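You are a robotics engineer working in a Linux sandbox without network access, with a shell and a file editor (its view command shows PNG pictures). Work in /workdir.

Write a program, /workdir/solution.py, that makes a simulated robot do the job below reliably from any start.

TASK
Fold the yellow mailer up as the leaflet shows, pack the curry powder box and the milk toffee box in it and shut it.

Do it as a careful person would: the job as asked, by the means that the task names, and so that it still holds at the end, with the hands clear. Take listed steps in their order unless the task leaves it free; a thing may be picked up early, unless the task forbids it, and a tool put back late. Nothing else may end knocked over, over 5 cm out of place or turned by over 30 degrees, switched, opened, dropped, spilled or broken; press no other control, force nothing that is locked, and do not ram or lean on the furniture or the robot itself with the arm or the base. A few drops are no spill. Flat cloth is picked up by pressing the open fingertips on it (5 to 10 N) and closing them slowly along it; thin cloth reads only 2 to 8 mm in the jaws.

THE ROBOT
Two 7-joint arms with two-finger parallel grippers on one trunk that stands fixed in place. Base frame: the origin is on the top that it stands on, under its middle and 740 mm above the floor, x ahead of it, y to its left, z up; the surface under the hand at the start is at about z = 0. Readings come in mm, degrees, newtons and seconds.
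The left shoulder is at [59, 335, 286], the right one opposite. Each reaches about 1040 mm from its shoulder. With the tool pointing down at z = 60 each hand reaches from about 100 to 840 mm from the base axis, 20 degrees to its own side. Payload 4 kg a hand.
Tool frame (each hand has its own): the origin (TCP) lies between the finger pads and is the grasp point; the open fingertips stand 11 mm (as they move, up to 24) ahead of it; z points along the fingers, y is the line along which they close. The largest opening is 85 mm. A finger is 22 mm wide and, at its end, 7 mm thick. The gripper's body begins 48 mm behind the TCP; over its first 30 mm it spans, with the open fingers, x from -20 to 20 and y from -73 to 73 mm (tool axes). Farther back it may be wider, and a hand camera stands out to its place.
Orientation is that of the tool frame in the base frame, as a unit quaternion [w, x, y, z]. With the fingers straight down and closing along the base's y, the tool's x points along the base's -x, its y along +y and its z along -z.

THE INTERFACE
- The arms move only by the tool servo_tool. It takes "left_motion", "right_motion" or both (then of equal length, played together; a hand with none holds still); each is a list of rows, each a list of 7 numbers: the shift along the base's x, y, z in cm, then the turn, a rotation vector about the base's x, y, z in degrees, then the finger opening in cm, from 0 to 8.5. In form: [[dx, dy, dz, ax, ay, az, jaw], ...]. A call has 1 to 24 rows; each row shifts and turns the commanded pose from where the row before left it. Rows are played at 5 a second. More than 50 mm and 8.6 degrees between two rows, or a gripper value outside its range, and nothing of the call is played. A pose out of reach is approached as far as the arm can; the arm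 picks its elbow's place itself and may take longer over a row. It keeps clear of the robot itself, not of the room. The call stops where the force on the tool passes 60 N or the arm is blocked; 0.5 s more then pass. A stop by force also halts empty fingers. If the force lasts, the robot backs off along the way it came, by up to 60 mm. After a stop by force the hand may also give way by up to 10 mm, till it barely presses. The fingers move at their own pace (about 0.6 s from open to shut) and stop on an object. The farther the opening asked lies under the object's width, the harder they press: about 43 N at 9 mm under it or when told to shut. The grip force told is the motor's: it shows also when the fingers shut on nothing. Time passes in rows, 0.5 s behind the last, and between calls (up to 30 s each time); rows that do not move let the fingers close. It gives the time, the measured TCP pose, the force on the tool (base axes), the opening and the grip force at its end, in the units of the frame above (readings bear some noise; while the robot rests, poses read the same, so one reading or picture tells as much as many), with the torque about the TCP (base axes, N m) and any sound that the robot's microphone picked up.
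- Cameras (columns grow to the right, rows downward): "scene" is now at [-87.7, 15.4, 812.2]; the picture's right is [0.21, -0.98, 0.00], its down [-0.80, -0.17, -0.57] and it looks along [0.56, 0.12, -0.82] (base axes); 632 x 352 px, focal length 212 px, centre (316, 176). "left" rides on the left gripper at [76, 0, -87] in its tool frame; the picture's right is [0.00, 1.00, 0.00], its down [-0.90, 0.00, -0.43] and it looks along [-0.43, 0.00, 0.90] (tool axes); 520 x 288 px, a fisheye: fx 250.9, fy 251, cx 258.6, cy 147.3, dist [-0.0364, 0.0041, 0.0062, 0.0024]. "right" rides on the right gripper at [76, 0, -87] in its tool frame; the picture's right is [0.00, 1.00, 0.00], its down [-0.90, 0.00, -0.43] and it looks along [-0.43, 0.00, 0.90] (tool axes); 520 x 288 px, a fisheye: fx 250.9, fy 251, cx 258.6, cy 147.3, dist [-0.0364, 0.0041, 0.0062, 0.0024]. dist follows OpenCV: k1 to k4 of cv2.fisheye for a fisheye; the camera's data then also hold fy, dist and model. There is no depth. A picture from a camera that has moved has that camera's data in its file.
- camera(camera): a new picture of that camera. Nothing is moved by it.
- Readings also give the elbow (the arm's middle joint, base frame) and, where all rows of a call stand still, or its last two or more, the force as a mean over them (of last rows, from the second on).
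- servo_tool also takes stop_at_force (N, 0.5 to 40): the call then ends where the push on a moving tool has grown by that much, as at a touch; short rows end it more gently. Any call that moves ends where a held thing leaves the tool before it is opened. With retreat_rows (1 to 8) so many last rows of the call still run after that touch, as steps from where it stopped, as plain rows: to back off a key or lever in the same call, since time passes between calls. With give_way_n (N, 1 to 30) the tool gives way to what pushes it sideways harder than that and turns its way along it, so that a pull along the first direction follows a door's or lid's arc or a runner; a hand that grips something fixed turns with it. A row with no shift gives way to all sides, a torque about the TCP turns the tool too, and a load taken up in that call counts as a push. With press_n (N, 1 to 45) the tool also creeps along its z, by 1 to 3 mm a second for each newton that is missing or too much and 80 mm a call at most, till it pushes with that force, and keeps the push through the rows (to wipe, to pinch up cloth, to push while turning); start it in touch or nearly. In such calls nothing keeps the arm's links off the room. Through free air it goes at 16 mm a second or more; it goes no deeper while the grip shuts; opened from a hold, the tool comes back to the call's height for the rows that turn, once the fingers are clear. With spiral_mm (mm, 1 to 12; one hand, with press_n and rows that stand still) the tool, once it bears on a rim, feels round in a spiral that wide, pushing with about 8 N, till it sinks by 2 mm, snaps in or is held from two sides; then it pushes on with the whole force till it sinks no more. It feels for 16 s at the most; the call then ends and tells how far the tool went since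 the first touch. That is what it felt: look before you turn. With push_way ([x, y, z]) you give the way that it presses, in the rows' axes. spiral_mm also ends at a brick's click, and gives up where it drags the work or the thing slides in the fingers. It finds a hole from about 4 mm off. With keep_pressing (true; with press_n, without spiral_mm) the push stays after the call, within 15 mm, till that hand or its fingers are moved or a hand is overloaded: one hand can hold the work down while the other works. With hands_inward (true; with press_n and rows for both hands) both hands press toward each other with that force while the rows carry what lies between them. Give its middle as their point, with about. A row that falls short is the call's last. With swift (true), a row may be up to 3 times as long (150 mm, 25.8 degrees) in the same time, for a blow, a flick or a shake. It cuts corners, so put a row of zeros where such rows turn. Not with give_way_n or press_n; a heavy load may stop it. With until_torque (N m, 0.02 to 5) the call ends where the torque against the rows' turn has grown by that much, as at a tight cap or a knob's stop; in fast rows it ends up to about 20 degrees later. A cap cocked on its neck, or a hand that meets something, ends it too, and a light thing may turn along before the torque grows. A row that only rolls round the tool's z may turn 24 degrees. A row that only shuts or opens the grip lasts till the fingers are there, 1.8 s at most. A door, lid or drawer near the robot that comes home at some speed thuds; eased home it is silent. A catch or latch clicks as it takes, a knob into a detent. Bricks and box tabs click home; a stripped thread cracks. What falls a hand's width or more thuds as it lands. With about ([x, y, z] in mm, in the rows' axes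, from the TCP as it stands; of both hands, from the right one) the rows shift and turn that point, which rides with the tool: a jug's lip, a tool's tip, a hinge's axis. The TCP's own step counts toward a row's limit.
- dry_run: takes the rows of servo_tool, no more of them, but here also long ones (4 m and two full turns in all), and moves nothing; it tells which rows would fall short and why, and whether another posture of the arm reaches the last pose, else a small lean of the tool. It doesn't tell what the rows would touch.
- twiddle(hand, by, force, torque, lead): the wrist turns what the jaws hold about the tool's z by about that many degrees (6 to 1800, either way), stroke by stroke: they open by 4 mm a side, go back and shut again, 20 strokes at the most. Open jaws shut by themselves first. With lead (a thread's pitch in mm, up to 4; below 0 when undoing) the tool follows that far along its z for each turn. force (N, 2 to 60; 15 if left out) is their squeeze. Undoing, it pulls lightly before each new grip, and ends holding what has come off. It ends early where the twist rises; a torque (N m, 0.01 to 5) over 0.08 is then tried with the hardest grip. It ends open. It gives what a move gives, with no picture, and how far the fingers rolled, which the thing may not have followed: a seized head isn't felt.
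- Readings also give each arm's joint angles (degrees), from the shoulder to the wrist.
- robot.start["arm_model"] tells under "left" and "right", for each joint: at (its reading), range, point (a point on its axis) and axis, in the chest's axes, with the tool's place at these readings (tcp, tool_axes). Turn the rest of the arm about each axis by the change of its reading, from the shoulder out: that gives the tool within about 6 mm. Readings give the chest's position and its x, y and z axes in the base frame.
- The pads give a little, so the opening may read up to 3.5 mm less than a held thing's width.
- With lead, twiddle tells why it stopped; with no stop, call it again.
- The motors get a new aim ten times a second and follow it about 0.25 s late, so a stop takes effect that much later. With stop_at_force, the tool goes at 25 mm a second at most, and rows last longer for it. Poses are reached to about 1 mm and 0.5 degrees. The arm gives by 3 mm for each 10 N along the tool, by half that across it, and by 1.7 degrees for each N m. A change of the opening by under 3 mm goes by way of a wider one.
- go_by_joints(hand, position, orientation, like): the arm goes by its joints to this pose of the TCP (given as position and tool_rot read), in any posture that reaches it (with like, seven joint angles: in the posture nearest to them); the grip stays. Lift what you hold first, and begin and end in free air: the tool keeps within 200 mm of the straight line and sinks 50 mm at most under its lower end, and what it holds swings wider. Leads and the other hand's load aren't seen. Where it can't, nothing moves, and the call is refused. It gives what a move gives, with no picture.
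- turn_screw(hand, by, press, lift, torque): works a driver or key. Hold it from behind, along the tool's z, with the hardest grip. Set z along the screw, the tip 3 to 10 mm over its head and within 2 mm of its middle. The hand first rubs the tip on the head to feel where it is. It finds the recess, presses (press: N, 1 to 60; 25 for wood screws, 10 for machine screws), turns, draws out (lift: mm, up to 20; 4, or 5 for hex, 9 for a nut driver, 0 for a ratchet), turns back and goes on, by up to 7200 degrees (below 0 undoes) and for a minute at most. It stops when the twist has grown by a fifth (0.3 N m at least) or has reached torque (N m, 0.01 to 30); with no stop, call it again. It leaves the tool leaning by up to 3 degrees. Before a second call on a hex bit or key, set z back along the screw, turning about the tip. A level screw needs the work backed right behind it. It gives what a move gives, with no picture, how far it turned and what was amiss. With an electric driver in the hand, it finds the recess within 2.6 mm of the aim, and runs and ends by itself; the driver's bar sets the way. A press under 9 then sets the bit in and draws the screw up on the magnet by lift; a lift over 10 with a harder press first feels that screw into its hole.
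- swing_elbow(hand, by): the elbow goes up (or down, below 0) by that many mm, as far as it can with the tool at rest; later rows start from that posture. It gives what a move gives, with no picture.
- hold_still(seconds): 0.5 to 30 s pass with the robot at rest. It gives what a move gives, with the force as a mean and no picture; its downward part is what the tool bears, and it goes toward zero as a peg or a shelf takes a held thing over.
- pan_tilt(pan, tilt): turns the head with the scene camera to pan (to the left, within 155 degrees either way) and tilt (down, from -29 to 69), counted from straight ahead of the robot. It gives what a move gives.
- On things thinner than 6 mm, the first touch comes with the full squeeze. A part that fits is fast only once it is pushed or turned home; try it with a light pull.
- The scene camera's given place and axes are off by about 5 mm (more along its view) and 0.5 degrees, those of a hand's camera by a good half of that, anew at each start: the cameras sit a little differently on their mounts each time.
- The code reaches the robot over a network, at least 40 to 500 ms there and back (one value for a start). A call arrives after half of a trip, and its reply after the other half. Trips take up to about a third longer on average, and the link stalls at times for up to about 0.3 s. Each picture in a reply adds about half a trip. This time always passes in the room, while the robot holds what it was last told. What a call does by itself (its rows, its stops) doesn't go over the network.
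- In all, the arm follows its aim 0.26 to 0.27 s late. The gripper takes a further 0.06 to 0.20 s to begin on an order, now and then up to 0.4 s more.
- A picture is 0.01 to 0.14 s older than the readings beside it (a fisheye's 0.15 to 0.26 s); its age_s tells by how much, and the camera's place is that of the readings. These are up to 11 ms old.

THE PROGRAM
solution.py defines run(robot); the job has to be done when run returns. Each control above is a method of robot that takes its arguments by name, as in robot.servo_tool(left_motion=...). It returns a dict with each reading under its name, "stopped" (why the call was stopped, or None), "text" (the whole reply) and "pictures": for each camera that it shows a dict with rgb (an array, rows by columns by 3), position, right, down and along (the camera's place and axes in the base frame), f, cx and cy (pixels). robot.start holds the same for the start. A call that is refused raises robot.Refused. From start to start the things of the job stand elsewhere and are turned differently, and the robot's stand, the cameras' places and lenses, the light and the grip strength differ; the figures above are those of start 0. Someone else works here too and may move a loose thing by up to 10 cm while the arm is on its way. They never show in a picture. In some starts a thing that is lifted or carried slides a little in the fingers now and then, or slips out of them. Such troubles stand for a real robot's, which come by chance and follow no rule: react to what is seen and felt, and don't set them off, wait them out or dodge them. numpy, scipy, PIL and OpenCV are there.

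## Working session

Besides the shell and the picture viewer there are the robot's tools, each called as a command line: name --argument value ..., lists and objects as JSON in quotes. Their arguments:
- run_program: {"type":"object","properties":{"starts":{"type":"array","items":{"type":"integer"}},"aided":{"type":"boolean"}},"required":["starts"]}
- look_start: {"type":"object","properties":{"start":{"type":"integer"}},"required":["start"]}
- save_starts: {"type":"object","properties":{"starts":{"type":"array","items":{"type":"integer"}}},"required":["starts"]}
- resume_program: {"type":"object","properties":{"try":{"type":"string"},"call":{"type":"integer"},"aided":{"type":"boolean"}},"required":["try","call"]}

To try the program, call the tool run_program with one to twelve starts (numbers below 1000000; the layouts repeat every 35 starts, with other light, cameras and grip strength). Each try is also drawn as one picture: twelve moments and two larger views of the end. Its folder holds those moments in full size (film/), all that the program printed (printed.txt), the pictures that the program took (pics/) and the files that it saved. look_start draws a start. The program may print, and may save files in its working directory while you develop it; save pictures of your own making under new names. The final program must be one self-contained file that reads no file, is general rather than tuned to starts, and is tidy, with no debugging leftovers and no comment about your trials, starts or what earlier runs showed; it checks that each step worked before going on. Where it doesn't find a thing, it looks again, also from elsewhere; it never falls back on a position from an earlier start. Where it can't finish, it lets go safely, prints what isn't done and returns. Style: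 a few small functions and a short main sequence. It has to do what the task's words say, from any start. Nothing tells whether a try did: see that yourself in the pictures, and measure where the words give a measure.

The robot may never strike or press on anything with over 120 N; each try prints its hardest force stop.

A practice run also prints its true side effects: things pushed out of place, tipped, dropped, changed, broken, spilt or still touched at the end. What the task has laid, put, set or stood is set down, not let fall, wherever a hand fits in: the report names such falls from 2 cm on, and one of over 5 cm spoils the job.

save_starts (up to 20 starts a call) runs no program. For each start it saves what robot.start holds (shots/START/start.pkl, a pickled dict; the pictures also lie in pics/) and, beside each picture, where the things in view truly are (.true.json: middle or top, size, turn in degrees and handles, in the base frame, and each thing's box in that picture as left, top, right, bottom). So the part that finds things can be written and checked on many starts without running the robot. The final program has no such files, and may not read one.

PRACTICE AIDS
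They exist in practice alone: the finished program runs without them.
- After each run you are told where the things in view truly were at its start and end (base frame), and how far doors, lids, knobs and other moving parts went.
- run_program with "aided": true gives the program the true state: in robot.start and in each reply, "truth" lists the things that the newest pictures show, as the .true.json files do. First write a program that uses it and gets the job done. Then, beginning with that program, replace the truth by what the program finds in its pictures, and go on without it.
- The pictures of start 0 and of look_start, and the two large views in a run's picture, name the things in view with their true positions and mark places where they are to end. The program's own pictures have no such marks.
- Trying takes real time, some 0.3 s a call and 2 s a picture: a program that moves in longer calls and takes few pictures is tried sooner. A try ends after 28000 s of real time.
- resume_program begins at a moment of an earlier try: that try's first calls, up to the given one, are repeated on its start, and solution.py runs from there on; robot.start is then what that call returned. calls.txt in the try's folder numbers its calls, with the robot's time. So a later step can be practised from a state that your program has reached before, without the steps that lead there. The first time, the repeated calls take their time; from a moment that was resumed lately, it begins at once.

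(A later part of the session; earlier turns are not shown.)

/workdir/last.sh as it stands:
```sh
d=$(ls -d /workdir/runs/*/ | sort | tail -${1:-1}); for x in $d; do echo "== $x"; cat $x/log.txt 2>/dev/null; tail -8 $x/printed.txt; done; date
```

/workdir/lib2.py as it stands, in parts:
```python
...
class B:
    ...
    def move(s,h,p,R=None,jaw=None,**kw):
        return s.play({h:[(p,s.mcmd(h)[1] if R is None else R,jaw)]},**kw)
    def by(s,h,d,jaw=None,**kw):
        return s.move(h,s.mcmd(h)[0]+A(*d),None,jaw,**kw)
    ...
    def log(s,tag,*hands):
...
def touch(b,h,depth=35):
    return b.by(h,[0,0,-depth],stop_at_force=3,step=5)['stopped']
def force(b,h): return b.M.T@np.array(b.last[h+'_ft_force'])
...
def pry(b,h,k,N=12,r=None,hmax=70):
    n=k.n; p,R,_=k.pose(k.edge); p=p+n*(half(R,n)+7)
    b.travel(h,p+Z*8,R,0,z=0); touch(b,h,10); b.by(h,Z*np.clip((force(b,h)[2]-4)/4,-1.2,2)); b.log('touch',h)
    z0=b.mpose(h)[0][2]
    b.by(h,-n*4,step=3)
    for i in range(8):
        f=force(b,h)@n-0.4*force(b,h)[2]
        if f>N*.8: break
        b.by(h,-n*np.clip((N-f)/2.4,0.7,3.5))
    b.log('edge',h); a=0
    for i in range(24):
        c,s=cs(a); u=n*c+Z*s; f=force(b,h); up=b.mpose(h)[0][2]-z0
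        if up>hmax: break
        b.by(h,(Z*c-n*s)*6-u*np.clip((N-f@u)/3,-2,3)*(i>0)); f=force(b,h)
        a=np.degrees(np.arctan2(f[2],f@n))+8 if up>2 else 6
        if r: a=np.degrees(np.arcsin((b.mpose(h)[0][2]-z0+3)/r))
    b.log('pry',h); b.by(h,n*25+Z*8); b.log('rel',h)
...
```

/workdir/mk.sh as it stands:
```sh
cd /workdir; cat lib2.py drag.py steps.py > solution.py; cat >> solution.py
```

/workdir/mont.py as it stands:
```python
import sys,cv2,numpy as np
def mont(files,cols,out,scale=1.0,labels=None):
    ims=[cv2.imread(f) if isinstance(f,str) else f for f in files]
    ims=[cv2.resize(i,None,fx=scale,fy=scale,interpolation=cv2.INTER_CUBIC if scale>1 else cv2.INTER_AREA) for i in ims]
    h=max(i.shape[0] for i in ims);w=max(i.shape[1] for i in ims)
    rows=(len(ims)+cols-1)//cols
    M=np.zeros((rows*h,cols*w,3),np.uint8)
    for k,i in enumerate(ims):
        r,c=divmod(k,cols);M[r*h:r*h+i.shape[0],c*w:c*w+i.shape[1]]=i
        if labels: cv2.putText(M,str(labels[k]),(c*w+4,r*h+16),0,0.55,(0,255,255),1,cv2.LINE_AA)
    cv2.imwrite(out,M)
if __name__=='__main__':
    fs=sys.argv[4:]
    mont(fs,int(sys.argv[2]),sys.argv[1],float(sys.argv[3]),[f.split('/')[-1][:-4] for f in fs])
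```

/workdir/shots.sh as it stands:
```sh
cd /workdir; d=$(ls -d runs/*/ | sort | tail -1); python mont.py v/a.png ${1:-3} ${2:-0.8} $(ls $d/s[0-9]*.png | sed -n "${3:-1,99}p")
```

```bash
cd /workdir; ./last.sh | cut -c1-150 | grep -v "^st " | sed -n '/EARS/,$p' | head -90; ./shots.sh 3 0.8
```

```text
48 EARS |
53 touch L[-234 -24 -2] f[1 0 1] |
56 edge L[-231 -25 -2] f[-5 -1 -1] |
72 pry L[-168 -24 75] f[0 -1 0] |
73 rel L[-193 -24 82] f[0 0 0] |
76 scoop L[-184 -5 16] f[0 0 2] j50.9 |
77 scoop L[-167 -5 34] f[1 0 0] j50.6 |
78 pinch L[-165 -5 32] f[0 0 0] |
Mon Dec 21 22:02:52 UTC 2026ls: cannot access 'runs/045_start12//s[0-9]*.png': No such file or directory
Traceback (most recent call last):
  File "/workdir/mont.py", line 14, in <module>
    mont(fs,int(sys.argv[2]),sys.argv[1],float(sys.argv[3]),[f.split('/')[-1][:-4] for f in fs])
    ~~~~^^^^^^^^^^^^^^^^^^^^^^^^^^^^^^^^^^^^^^^^^^^^^^^^^^^^^^^^^^^^^^^^^^^^^^^^^^^^^^^^^^^^^^^^
  File "/workdir/mont.py", line 5, in mont
    h=max(i.shape[0] for i in ims);w=max(i.shape[1] for i in ims)
ValueError: max() iterable argument is empty
```

```bash
cd /workdir; python - <<'EOF'
s=open('lib2.py').read()
s=s.replace("touch(b,h,10); b.by(h,Z*np.clip((force(b,h)[2]-4)/4,-1.2,2)); b.log('touch',h)","t=touch(b,h,11); b.by(h,Z*np.clip((force(b,h)[2]-4)/4,-1.2,2)) if t or force(b,h)[2]>2 else b.move(h,p+Z*0.8); b.log('touch',h)")
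s=s.replace("        if up>hmax: break\n","        if up>hmax: break\n        if up<30 and f@u<1 and i>1: b.log('LOST',h); raise SystemExit\n")
open('lib2.py','w').write(s)
EOF
./mk.sh < run.txt
```

```text
(no output)
```

resume_program --try "034_start12" --call 117 --aided true

```text
start 12: the program ran to its end; ended at 412 s after 107 calls; force stops 0; side effects: parcel right front ear is still touched; parcel right back ear is still touched; parcel left side is still touched; parcel left inner is still touched; picture: runs/046_start12/film.png
truly, at the start (base frame, mm): yellow mailer middle [466.0, 427.0, 2.0], turned -174.0 degrees; curry powder box middle [843.0, 416.0, 9.0], turned 21.0 degrees; yellow mailer inside top [466.0, 423.0, 3.0], turned -174.0 degrees; milk toffee box middle [213.0, 219.0, 9.0], turned -95.0 degrees; leaflet middle [530.0, 46.0, 133.0], turned 180.0 degrees; yellow mailer front wall middle [457.0, 509.0, 2.0], turned to 0.0 degrees (shut 90.0, open 0.0); yellow mailer right front ear middle [350.0, 496.0, 2.0], turned to -0.0 degrees (shut 90.0, open 0.0); yellow mailer right outer wall middle [348.0, 414.0, 2.0], turned to -0.0 degrees (shut 90.0, open 0.0); yellow mailer right wall top middle [314.0, 411.0, 2.0], turned to -0.0 degrees (shut 90.0, open 0.0); yellow mailer back wall middle [475.0, 346.0, 2.0], turned to -0.0 degrees (shut 90.0, open 0.0); yellow mailer right back ear middle [368.0, 336.0, 2.0], turned to 0.0 degrees (shut 90.0, open 0.0); yellow mailer right inner wall middle [281.0, 407.0, 2.0], turned to -0.0 degrees (shut 90.0, open 0.0); yellow mailer left front ear middle [564.0, 519.0, 2.0], turned to -0.0 degrees (shut 90.0, open 0.0); yellow mailer left outer wall middle [584.0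, 440.0, 2.0], turned to -0.0 degrees (shut 90.0, open 0.0); yellow mailer left back ear middle [581.0, 359.0, 2.0], turned to 0.0 degrees (shut 90.0, open 0.0); yellow mailer left wall top middle [618.0, 444.0, 2.0], turned to -0.0 degrees (shut 90.0, open 0.0)
truly, at the end (base frame, mm): yellow mailer middle [356.0, 368.0, 1.0], turned -111.0 degrees; curry powder box middle [843.0, 416.0, 9.0], turned 21.0 degrees; yellow mailer inside top [359.0, 367.0, 3.0], turned -111.0 degrees; milk toffee box middle [199.0, -59.0, 9.0], turned -95.0 degrees; yellow mailer left wall top middle [386.0, 450.0, 63.0], turned to 74.8 degrees (shut 90.0, open 0.0); yellow mailer left inner wall middle [375.0, 419.0, 64.0], turned to 18.6 degrees (shut 90.0, open 0.0); yellow mailer left outer wall middle [387.0, 452.0, 32.0], turned to 88.2 degrees (shut 90.0, open 0.0); yellow mailer right back ear middle [367.0, 278.0, 37.0], turned to 102.4 degrees (shut 90.0, open 0.0); yellow mailer left front ear middle [360.0, 458.0, 29.0], turned to 89.8 degrees (shut 90.0, open 0.0); yellow mailer right front ear middle [299.0, 298.0, 29.0], turned to 87.1 degrees (shut 90.0, open 0.0); yellow mailer left back ear middle [425.0, 432.0, 37.0], turned to 93.4 degrees (shut 90.0, open 0.0); yellow mailer right outer wall middle [314.0, 257.0, 2.0], turned to 0.7 degrees (shut 90.0, open 0.0); yellow mailer right wall top middle [302.0, 225.0, 2.0], turned to 0.8 degrees (shut 90.0, open 0.0); yellow mailer front wall middle [309.0, 386.0, 32.0], turned to 92.8 degrees (shut 90.0, open 0.0); yellow mailer right lid wing middle [400.0, 245.0, 107.0], turned to -1.2 degrees (shut 90.0, open 0.0); yellow mailer right inner wall middle [290.0, 195.0, 3.0], turned to -0.1 degrees (shut 90.0, open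 0.0)
truly, parts that move: yellow mailer front wall turns from 90 (shut) to 0 (open) degrees: 0 at the start, 0 to 92.8 on the way, 92.8 at the end; yellow mailer right front ear turns from 90 (shut) to 0 (open) degrees: -0 at the start, -6.2 to 163 on the way, 87.1 at the end; yellow mailer right outer wall turns from 90 (shut) to 0 (open) degrees: -0 at the start, -0.1 to 5.1 on the way, 0.7 at the end; yellow mailer right wall top turns from 90 (shut) to 0 (open) degrees: -0 at the start, -0 to 1.2 on the way, 0.8 at the end; yellow mailer back wall turns from 90 (shut) to 0 (open) degrees: -0 at the start, -0 to 79.7 on the way, 67.6 at the end; yellow mailer right back ear turns from 90 (shut) to 0 (open) degrees: 0 at the start, -1 to 160.8 on the way, 102.4 at the end; yellow mailer right inner wall turns from 90 (shut) to 0 (open) degrees: -0 at the start, -0.1 to -0 on the way, -0.1 at the end; yellow mailer left front ear turns from 90 (shut) to 0 (open) degrees: -0 at the start, -6.2 to 164 on the way, 89.8 at the end
```

```bash
cd /workdir; ./last.sh | cut -c1-150 | grep -v "^st " | sed -n '/EARS/,$p' | head -90; ./shots.sh 3 0.8 2>/dev/null
```

```text
48 EARS |
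53 touch L[-234 -25 0] f[0 1 1] |
58 edge L[-226 -25 3] f[-5 0 0] | rbe=82
73 pry L[-182 -25 79] f[1 1 0] | li=-2 lt=13
74 rel L[-206 -27 85] f[0 1 0] |
77 scoop L[-184 -5 16] f[-1 -1 -1] j51.0 | li=2 lt=17
78 scoop L[-167 -5 35] f[-1 0 -1] j51.0 | li=6 lt=26 lo=7
79 pinch L[-163 -5 32] f[3 0 0] j2.7 | li=20 lt=36
80 raise L[-158 -5 50] f[7 0 -5] j2.7 | li=16 lt=28 lo=25 | m[-2.8 -1. 2. ] yaw-109
81 raise L[-137 -6 80] f[4 1 -6] j2.7 | li=10 lt=19 lo=48 ro=3 lbe=84 | m[-3.8 -1.3 5. ] yaw-109 tilt2
82 raise L[-102 -6 100] f[1 -1 -7] j3.3 | li=4 lt=11 lo=75 ro=4 | m[-3.8 -1.3 8. ] yaw-109 tilt4
83 raise L[-72 -6 101] f[-3 -2 -6] j3.1 | li=-1 lt=5 lo=97 lfe=102 lbe=100 | m[-3.8 -1.3 9. ] yaw-109 tilt5
86 off L[-101 -4 139] f[0 1 0] j29.9 | ro=1 li=7 lt=16 lfe=87 lbe=84 lo=46 | m[-1.9 -0.7 2. ] yaw-109
91 land R[94 2 63] f[0 0 0] j85.4 | F=60 | m[2.2 -0.3 2. ] yaw-109
92 draw R[90 0 56] f[1 -1 3] j35.1 | rbe=90 rfe=88 rw=-2 B=77 F=76 | m[2.2 -0.3 2. ] yaw-109
93 up R[88 -1 78] f[0 -1 0] j36.0 | rfe=84 rbe=82 B=69
95 land R[94 4 61] f[0 0 2] j85.3 | F=75
96 draw R[91 1 56] f[1 1 4] j47.5 | rbe=96 B=76 F=82
97 held R[88 1 51] f[-1 2 8] j49.3 | rfe=89 rbe=103 rw=-4 F=89 B=80 Lid=7
98 over L[-143 -3 76] f[0 1 0] j61.9 | rfe=87 lt=19 lo=74 lfe=89 rw=-1 B=68 | m[-1.5 -4.8 1. ] yaw-111
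99 over L[-119 -3 69] f[-1 0 0] j61.4 | lt=23 lo=90 lbe=90 | m[-1.5 -4.8 1. ] yaw-111
100 over L[-106 -2 60] f[1 -2 9] j63.9 | lt=55 li=15 | m[-1.5 -4.8 1. ] yaw-111
101 over L[-105 -2 45] f[-1 2 4] j65.3 | lt=86 lo=71 li=12 lbe=82 | m[-1.5 -4.8 1. ] yaw-111
102 over L[-89 -3 49] f[0 -1 4] j51.7 | lt=81 lo=81 lbe=85 F=93 | m[-1.5 -4.8 1. ] yaw-111
103 over L[-76 -3 53] f[-4 0 2] j39.6 | lt=75 lo=89 lbe=96 | m[-0.6 -4.4 1. ] yaw-111
104 over L[-77 -2 46] f[-2 -1 11] j40.5 | li=16 | m[-0.6 -4.4 1. ] yaw-111
105 over L[-77 -1 36] f[-3 1 26] j42.2 | li=18 lbe=93 | m[-0.6 -4.4 1. ] yaw-111
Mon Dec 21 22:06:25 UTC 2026
```

```bash
cd /workdir && ls && cat lib2.py
```

```text
drag.py
geo.py
last.sh
lib0.py
lib1.py
lib2.py
mk.sh
mont.py
off.py
pics
run.txt
runs
shots
shots.sh
solution.py
start0
steps.py
v
vis.py
import numpy as np, cv2, pickle, time
from scipy.spatial.transform import Rotation as Rot
np.set_printoptions(precision=1,suppress=True,linewidth=200)
def quat2R(q): return Rot.from_quat([q[1],q[2],q[3],q[0]]).as_matrix()
def rv(v): return Rot.from_rotvec(np.radians(np.array(v,float))).as_matrix()
def Rx(a): return rv([a,0,0])
def Ry(a): return rv([0,a,0])
def Rz(a): return rv([0,0,a])
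def A(*v): return np.array(v,float)
def unit(v): return v/np.linalg.norm(v)
def wrap(a): return (a+180)%360-180
def azim(v): return np.degrees(np.arctan2(v[1],v[0]))
def cs(a): return np.cos(np.radians(a)),np.sin(np.radians(a))
X,Y,Z=np.eye(3)
SHO={'left':A(60,335,286),'right':A(60,-335,286)}
SH={'front wall':'F','back wall':'B','lid':'Lid','tuck flap':'Tk','left front ear':'lfe','left back ear':'lbe','right front ear':'rfe','right back ear':'rbe','left outer wall':'lo','left wall top':'lt','left inner wall':'li','right outer wall':'ro','right wall top':'rt','right inner wall':'ri','left lid wing':'lw','right lid wing':'rw'}
_log=open('log.txt','w')
def print(*a): _log.write(' '.join(' '.join(map(str,a)).split()).replace('[ ','[')+'\n'); _log.flush()
def tipd(j): return float(np.interp(j,[0,20,40,55,70,85],[23.9,23.9,22.5,19.9,16.2,10.8]))
def lean(v):
    "tilt that moves the wrist toward v by |v| degrees"
    return rv([-v[1],v[0],0])
def tool(cam,v=(0,0)):
    "fingers down, camera toward azimuth cam, wrist leaning toward v"
    return lean(v)@Rz(cam)@np.diag([1.,-1,-1])
def split(R):
    u=-R[:,2]; t=np.degrees(np.arccos(np.clip(u[2],-1,1))); v=u[:2]/max(np.hypot(*u[:2]),1e-9)*t
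    return azim((lean(v).T@R)[:,0]),v
class B:
    def __init__(s,robot):
        s.r=robot; s.last=robot.start; s.jaw={h:min(85,robot.start[h+'_opening']) for h in('left','right')}
        s.cmd={h:s.pose(h) for h in s.jaw}; s.T={}; s.shown={}; s.c=A(0,0,0); s.M=np.eye(3); s.note(robot.start); s.n=0; s.bad=0; s.room=np.array([(x,46+sg*97*(1-z/265)-sg*10,z-10,10) for x in range(330,740,40) for z in range(65,266,40) for sg in(-1,1)],float)
    def note(s,r):
        s.seen={t['name']:t for t in r.get('truth',[])}; s.T.update(s.seen)
    def frame(s):
        if 'yellow mailer' not in s.seen: s.snap('scene')
        m=s.T['yellow mailer']; s.c=A(*m['centre'][:2],0); s.M=Rz(m['yaw'])
    def pose(s,h): return np.array(s.last[h+'_position'],float),quat2R(s.last[h+'_tool_rot'])
    def mpose(s,h):
        p,R=s.pose(h); return s.M.T@(p-s.c),s.M.T@R
    def mcmd(s,h):
        p,R=s.cmd[h]; return s.M.T@(p-s.c),s.M.T@R
    def fit(s,h,p,R,lo=262,hi=712):
        "least extra lean that brings the wrist into reach"
        sh=s.M.T@(SHO[h]-s.c); p=np.array(p,float)
        for i in range(80):
            d=p-310*R[:,2]-sh; r=np.linalg.norm(d)
            if lo<=r<=hi: break
            ax=unit(np.cross(-R[:,2],d)); R=rv(ax*(0.5 if r<lo else -0.5))@R
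        return R
    def play(s,paths,step=45,astep=8,keep=False,**kw):
        "paths: hand -> list of (p,R,jaw) in the mailer frame"
        n=max(len(v) for v in paths.values()); rows={h:[] for h in paths}
        for h in paths:
            if np.linalg.norm(s.last[h+'_ft_force'])<2.5: s.cmd[h]=s.pose(h)
        cur={h:s.cmd[h] for h in paths}
        for i in range(n):
            seg={};m=1
            for h,v in paths.items():
                p,R,j=v[min(i,len(v)-1)]; p=s.c+s.M@np.array(p,float); R=s.M@R
                d=p-cur[h][0]; w=np.degrees(Rot.from_matrix(R@cur[h][1].T).as_rotvec())
                if j is not None: s.jaw[h]=j
                seg[h]=(d,w,s.jaw[h]); cur[h]=(p,R)
                m=int(max(m,np.ceil(np.linalg.norm(d)/step),np.ceil(np.linalg.norm(w)/astep)))
            for h,(d,w,j) in seg.items(): rows[h]+=[[*map(float,d/m/10),*map(float,w/m),float(j/10)]]*m
        N=len(next(iter(rows.values())))
        if 'push_way' in kw: kw['push_way']=list(map(float,s.M@np.array(kw['push_way'],float)))
        for i in range(0,N,24):
            s.last=s.r.servo_tool(**{h+'_motion':v[i:i+24] for h,v in rows.items()},**kw); s.note(s.last); s.n+=1
            odd=[l for l in s.last['text'].split('\n') if not l.startswith(('time:','left_','right_','chest','head pan','left joints','right joints'))]
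            for l in odd:
                if 'as much as was asked' not in l and not l.startswith(('stops so far','hardest')) and l.strip() and 'touch' not in l[:40]: print('   >>',l[:170])
                if any(k in l for k in ('out of reach','leant on','blocked')): s.bad+=1
            if 'click' in s.last['text']: print('CLICK')
            if s.bad>2: raise SystemExit
            if s.last['stopped'] and 'limit' in s.last['stopped']: s.log('HARD',*paths); raise SystemExit
            if s.last['stopped']: print('   STOP',s.last['stopped'][:100]) if 'stop_at_force' not in kw else 0; break
        for h in paths: s.cmd[h]=s.pose(h) if (s.last['stopped'] or kw or np.linalg.norm(s.pose(h)[0]-cur[h][0])>14) else cur[h]
        return s.last
    def move(s,h,p,R=None,jaw=None,**kw):
        return s.play({h:[(p,s.mcmd(h)[1] if R is None else R,jaw)]},**kw)
    def by(s,h,d,jaw=None,**kw):
        return s.move(h,s.mcmd(h)[0]+A(*d),None,jaw,**kw)
    def route(s,h,p,R,jaw,z):
        p0,R0=s.mcmd(h); p=np.array(p,float); sh=s.M.T@(SHO[h]-s.c)
        a=A(*p0[:2],max(z,p0[2])); e=A(*p[:2],max(z,p[2]))
        (c0,v0),(c1,v1)=split(R0),split(R)
        out=lambda q,v: azim(q-310*tool(0,v)[:,2]-sh)
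        q7=s.last[h+'_joint angles'][6]*(1 if h=='left' else -1)
        r0,r1=wrap(c0-out(a,v0)+q7)-q7,wrap(c1-out(e,v1))
        n=int(max(np.linalg.norm(e-a)/40,abs(r1-r0)/7,np.linalg.norm(v1-v0)/7))+1
        L=[(a,s.fit(h,a,R0),None)]
        for t in np.arange(1,n+1)/n:
            q=a+t*(e-a); v=v0+t*(v1-v0)
            L.append((q,s.fit(h,q,tool(out(q,v)+r0+t*(r1-r0),v)),jaw))
        return L+[(p,R,jaw)]
    def travel(s,h,p,R,jaw=None,z=150):
        L=s.route(h,p,R,jaw,z)
        s.play({h:L})
        if s.last['stopped'] and 'held thing' in s.last['stopped']: s.play({h:s.route(h,p,R,jaw,z)})
    def elbow(s,h):
        p,R=s.pose(h); d=p-310*R[:,2]-SHO[h]; r=np.linalg.norm(d); u=d/r; a=(421**2-314**2+r*r)/(2*r)
        low=286+u[2]*a+np.sqrt(max(0,421**2-a*a)*(1-u[2]**2))-s.last[h+'_elbow'][2]
        if low>12:
            s.last=s.r.swing_elbow(hand=h,by=float(low)); s.n+=1; print('   elbow',h,round(low),s.last[h+'_elbow'],np.array(s.last[h+'_joint angles']))
    def wait(s,t): s.last=s.r.hold_still(seconds=t); s.note(s.last); s.n+=1
    def snap(s,c,name=None):
        r=s.r.camera(camera=c); s.note(r); s.n+=1
        if name: pickle.dump(r,open(name+'.pkl','wb'))
        return r
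    def shot(s,*cams):
        for c in cams or ('left','right'): cv2.imwrite(f's{s.n:03d}{c[0]}.png',s.snap(c)['pictures'][c]['rgb'][...,::-1])
    def log(s,tag,*hands):
        o=f"{s.n} {tag}"
        for h in hands:
            o+=f" {h[0].upper()}{(s.mpose(h)[0]+tipd(s.jaw[h])*s.mpose(h)[1][:,2]).round().astype(int)} f{(s.M.T@np.array(s.last[h+'_ft_force'])).round().astype(int)}"+(f" j{s.last[h+'_opening']:.1f}" if s.last[h+'_opening']>0.5 else '')
        o+=' |'
        for n,t in s.seen.items():
            if 'now' in t and n.startswith('yellow') and abs(t['now']-s.shown.get(n,0))>1.5: s.shown[n]=t['now']; o+=f" {SH[n[14:]]}={t['now']:.0f}"
        m=s.seen.get('yellow mailer')
        if m and (np.abs(A(*m['centre'])-s.c-2*Z).max()>1.9 or m['tilt']): o+=f" | m{s.M.T@(A(*m['centre'])-s.c)} yaw{m['yaw']:.0f}"+(f" tilt{m['tilt']}" if m['tilt'] else '')
        print(o)


OTHER={'left':'right','right':'left'}
def balls(j):
    L=[(0,0,-60,25),(0,0,-100,40),(0,0,-150,40),(0,0,-200,42),(0,0,-255,45),(0,0,-310,52),(74,0,-88,28)]
    for s in(-1,1): L+=[(0,s*(j/2+6),-28,17),(0,s*(j/4+28),-46,18),(0,s*(47+j/10),-66,19),(58,s*22,-178,28)]
    return np.array(L,float)
def body(sh,p,R,j):
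    "spheres of hand and arm, and how far the pose is from being reachable; p (...,3), R (...,3,3)"
    Bl=balls(j); hand=p[...,None,:]+np.einsum('...ij,kj->...ki',R,Bl[:,:3])
    w=p-310*R[...,2]; d=w-sh; r=np.linalg.norm(d,axis=-1,keepdims=True); u=d/r
    up=Z-u*u[...,2:]; up/=np.linalg.norm(up,axis=-1,keepdims=True)
    rc=np.clip(r,200,733); a=(421**2-314**2+rc**2)/(2*rc); el=sh+u*a+up*np.sqrt(421**2-a*a)
    arm=np.stack([w+t*(el-w) for t in(.25,.5,.75,1)]+[el+t*(sh-el) for t in(.2,.4,.6,.8)],-2)
    j6=np.degrees(np.arccos(np.clip(((w-el)*R[...,2]).sum(-1)/314,-1,1)))
    roll=wrap(np.degrees(np.arctan2(R[...,1,0],R[...,0,0])-np.arctan2(d[...,1],d[...,0])))
    r=r[...,0]; bad=np.maximum(0,np.maximum(265-r,r-708))+2*np.maximum(0,j6-108)+np.maximum(0,abs(roll)-150)
    return np.concatenate([hand,arm],-2),np.r_[Bl[:,3],[48]*8],bad
MAST=np.array([(0,0,30,55),(10,0,110,62)]+[(-45,0,z,62) for z in range(190,800,70)],float)
def gap(C,r,P):
    "least clearance between spheres C (...,n,3), r and spheres P (m,4)"
    d2=(C*C).sum(-1)[...,None]+(P[:,:3]**2).sum(-1)-2*C@P[:,:3].T
    return (np.sqrt(np.maximum(d2,0))-r[:,None]-P[:,3]).min((-1,-2))
def other_balls(b,h):
    o=OTHER[h]; C,r,_=body(b.M.T@(SHO[o]-b.c),*b.mpose(o),b.jaw[o]); return np.c_[C,r]
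LEANS=np.array([(x,y) for x in range(-40,41,5) for y in range(-40,41,5) if np.hypot(x,y)<=41],float)
class Stroke:
    def __init__(s,tips,v0=(0,0),cams=range(0,360,45),jaw=0,stiff=(1,1),avoid=None,tag='',dc=0):
        s.tips=np.array(tips,float).reshape(-1,3); s.v0=np.broadcast_to(np.array(v0,float),(len(s.tips),2))
        s.cams=np.array(list(cams),float); s.jaw=jaw; s.stiff=A(*stiff); s.avoid=avoid; s.tag=tag; s.dc=np.broadcast_to(np.array(dc,float),len(s.tips))
    def pose(s,T,i=0,jaw=None): return at(T,s.cam+s.dc[i],s.v+s.v0[i],s.jaw if jaw is None else jaw)
    def poses(s): return [s.pose(T,i) for i,T in enumerate(s.tips)]
def stance(b,h,k,others):
    keep=np.unique(np.linspace(0,len(k.tips)-1,5).round().astype(int)); tips,v0=k.tips[keep],k.v0[keep]
    LE=LEANS[((LEANS*k.stiff)**2).sum(-1)<45**2]; V=LE[:,None]+v0
    Ln=Rot.from_rotvec(np.radians(np.stack([-V[...,1],V[...,0],0*V[...,0]],-1).reshape(-1,3))).as_matrix().reshape(*V.shape[:2],3,3)
    R=Ln[None]@np.array([[tool(c+d) for d in k.dc[keep]] for c in k.cams])[:,None]
    p=tips-tipd(k.jaw)*R[...,2]; sh=b.M.T@(SHO[h]-b.c)
    C,r,bad=body(sh,p,R,k.jaw); n=len(balls(0))
    loc=lambda P: np.c_[(P[:,:3]-b.c)@b.M,P[:,3]]; col=np.array([(*sh[:2],z,50) for z in (40,120,200,286)])
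    g={'other':gap(C,r,others),'room':gap(C,r,loc(np.r_[MAST,b.room])),'own':gap(C[...,:n,:],r[:n],col),'table':(C[...,2]-r).min(-1)+15}
    if k.avoid is not None: g['card']=gap(C[...,:n,:],r[:n],k.avoid)+25
    cost=(bad**2+sum(np.maximum(0,32-x)**2 for x in g.values())).max(-1)+0.25*((LE*k.stiff)**2).sum(-1)
    i,j=np.unravel_index(cost.argmin(),cost.shape); k.cam,k.v,k.cost=k.cams[i],LE[j],cost[i,j]
    k.balls=np.concatenate([np.c_[c,r] for c in C[i,j]])
    k.txt=f'   st {k.tag} {h[0]} cam {k.cam:.0f} lean {k.v} bad {bad[i,j].max():.0f} '+' '.join(f'{a}={int(x[i,j].min())}' for a,x in g.items() if x[i,j].min()<40)
    k.worst=min(min(x[i,j].min() for a,x in g.items() if a!='card'),12-bad[i,j].max())
def arrange(b,w,hold,strokes,quiet=False):
    o=OTHER[w]; so=b.M.T@(SHO[o]-b.c); t=hold.tips[0]; d=unit(so-t)*[1,1,0]
    oth=np.array([(*(t+(d*0.35+Z)*z),40) for z in range(90,330,60)]+[(*so,60)])
    for k in strokes: stance(b,w,k,oth)
    stance(b,o,hold,np.concatenate([k.balls for k in strokes]))
    for k in strokes: stance(b,w,k,hold.balls)
    if not quiet:
        for k in [hold]+strokes: print(k.txt)
        if min(k.worst for k in [hold]+strokes)<-11: print('NO ROOM'); raise SystemExit
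    return max(k.cost for k in [hold]+strokes)
def at(T,cam,v=(0,0),jaw=0):
    R=tool(cam,v); return np.array(T,float)-tipd(jaw)*R[:,2],R,jaw
def tip(b,h,T,cam,v=(0,0),jaw=0):
    T=np.array(T,float); R=tool(cam,v); R=b.fit(h,T-tipd(jaw)*R[:,2],R)
    return T-tipd(jaw)*R[:,2],R,jaw
def touch(b,h,depth=35):
    return b.by(h,[0,0,-depth],stop_at_force=3,step=5)['stopped']
def force(b,h): return b.M.T@np.array(b.last[h+'_ft_force'])
def hold(b,h,k,n=32,z=150):
    b.travel(h,*k.pose(k.tips[0]+Z*14),z=z); touch(b,h)
    for f in (0.5,1): b.play({h:[(*b.mcmd(h),None)]*5},press_n=n*f,push_way=-Z,keep_pressing=True)
    b.log('hold',h)
def begin(b,w,H,strokes,n=32,z=150):
    "plan, put the worker over its start and the holder down"
    o=OTHER[w]; b.frame(); arrange(b,w,H,strokes); home(b,o,z); k=strokes[0]
    p,R,j=k.pose(k.tips[0]); p=A(*p[:2],max(p[2],90)); b.travel(w,p,b.fit(w,p,R),j,z=z); hold(b,o,H,n,z); b.frame()
def home(b,h,z=150):
    p,R=b.mcmd(h); sh=b.M.T@(SHO[h]-b.c); d=(sh-p)*[1,1,0]; r=np.linalg.norm(d)
    q=A(*p[:2],max(z,p[2])); e=q+d/r*np.clip(r-330,0,220)
    b.play({h:[(q,b.fit(h,q,R),None),(e,b.fit(h,e,R),None)]})
def half(R,n): return 11*abs(R[:,0]@n)+7*abs(R[:,1]@n)
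def prier(edge,n,cams=range(0,360,90),avoid=None,up=45):
    edge=A(*edge,0); k=Stroke([edge+n*18,edge-n*8+Z*up],cams=cams,stiff=(100,100),avoid=avoid,tag='pry'); k.edge,k.n=edge,n; return k
def pry(b,h,k,N=12,r=None,hmax=70):
    n=k.n; p,R,_=k.pose(k.edge); p=p+n*(half(R,n)+7)
    b.travel(h,p+Z*8,R,0,z=0); t=touch(b,h,11); b.by(h,Z*np.clip((force(b,h)[2]-4)/4,-1.2,2)) if t or force(b,h)[2]>2 else b.move(h,p+Z*0.8); b.log('touch',h)
    z0=b.mpose(h)[0][2]
    b.by(h,-n*4,step=3)
    for i in range(8):
        f=force(b,h)@n-0.4*force(b,h)[2]
        if f>N*.8: break
        b.by(h,-n*np.clip((N-f)/2.4,0.7,3.5))
    b.log('edge',h); a=0
    for i in range(24):
        c,s=cs(a); u=n*c+Z*s; f=force(b,h); up=b.mpose(h)[0][2]-z0
        if up>hmax: break
        if up<30 and f@u<1 and i>1: b.log('LOST',h); raise SystemExit
        b.by(h,(Z*c-n*s)*6-u*np.clip((N-f@u)/3,-2,3)*(i>0)); f=force(b,h)
        a=np.degrees(np.arctan2(f[2],f@n))+8 if up>2 else 6
        if r: a=np.degrees(np.arcsin((b.mpose(h)[0][2]-z0+3)/r))
    b.log('pry',h); b.by(h,n*25+Z*8); b.log('rel',h)
def sweep(b,h,k,step=10,each=1,z=0):
    L=k.poses(); b.travel(h,*L[0],z=z)
    for i in range(1,len(L),each): b.play({h:L[i:i+each]},step=step); b.log(k.tag,h)
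def lift(b,h,z):
    p,R=b.mcmd(h); p=A(*p[:2],max(z,p[2])); b.move(h,p,b.fit(h,p,R))
def lid_balls(bk=83,l=0,t=0):
    P=[]
    d=lambda a:A(0,cs(a)[0],cs(a)[1]); o=A(0,51.5,0)+61*d(bk)
    for u in (0,25,50,75,100):
        w={0:77,25:115,50:130,75:130,100:77}[u]
        P+=[o+u*d(bk+l)+X*x for x in np.linspace(-w,w,9)]
    for u in (27,54): P+=[o+100*d(bk+l)+u*d(bk+l+t)+X*x for x in np.linspace(-70,70,6)]
    return np.c_[P,[2]*len(P)]
def wall_balls(sg,a=83,w=133): return np.array([(x,sg*(51.5+r*cs(a)[0]),r*cs(a)[1],2) for x in np.linspace(-w,w,14) for r in (35,60)])
```

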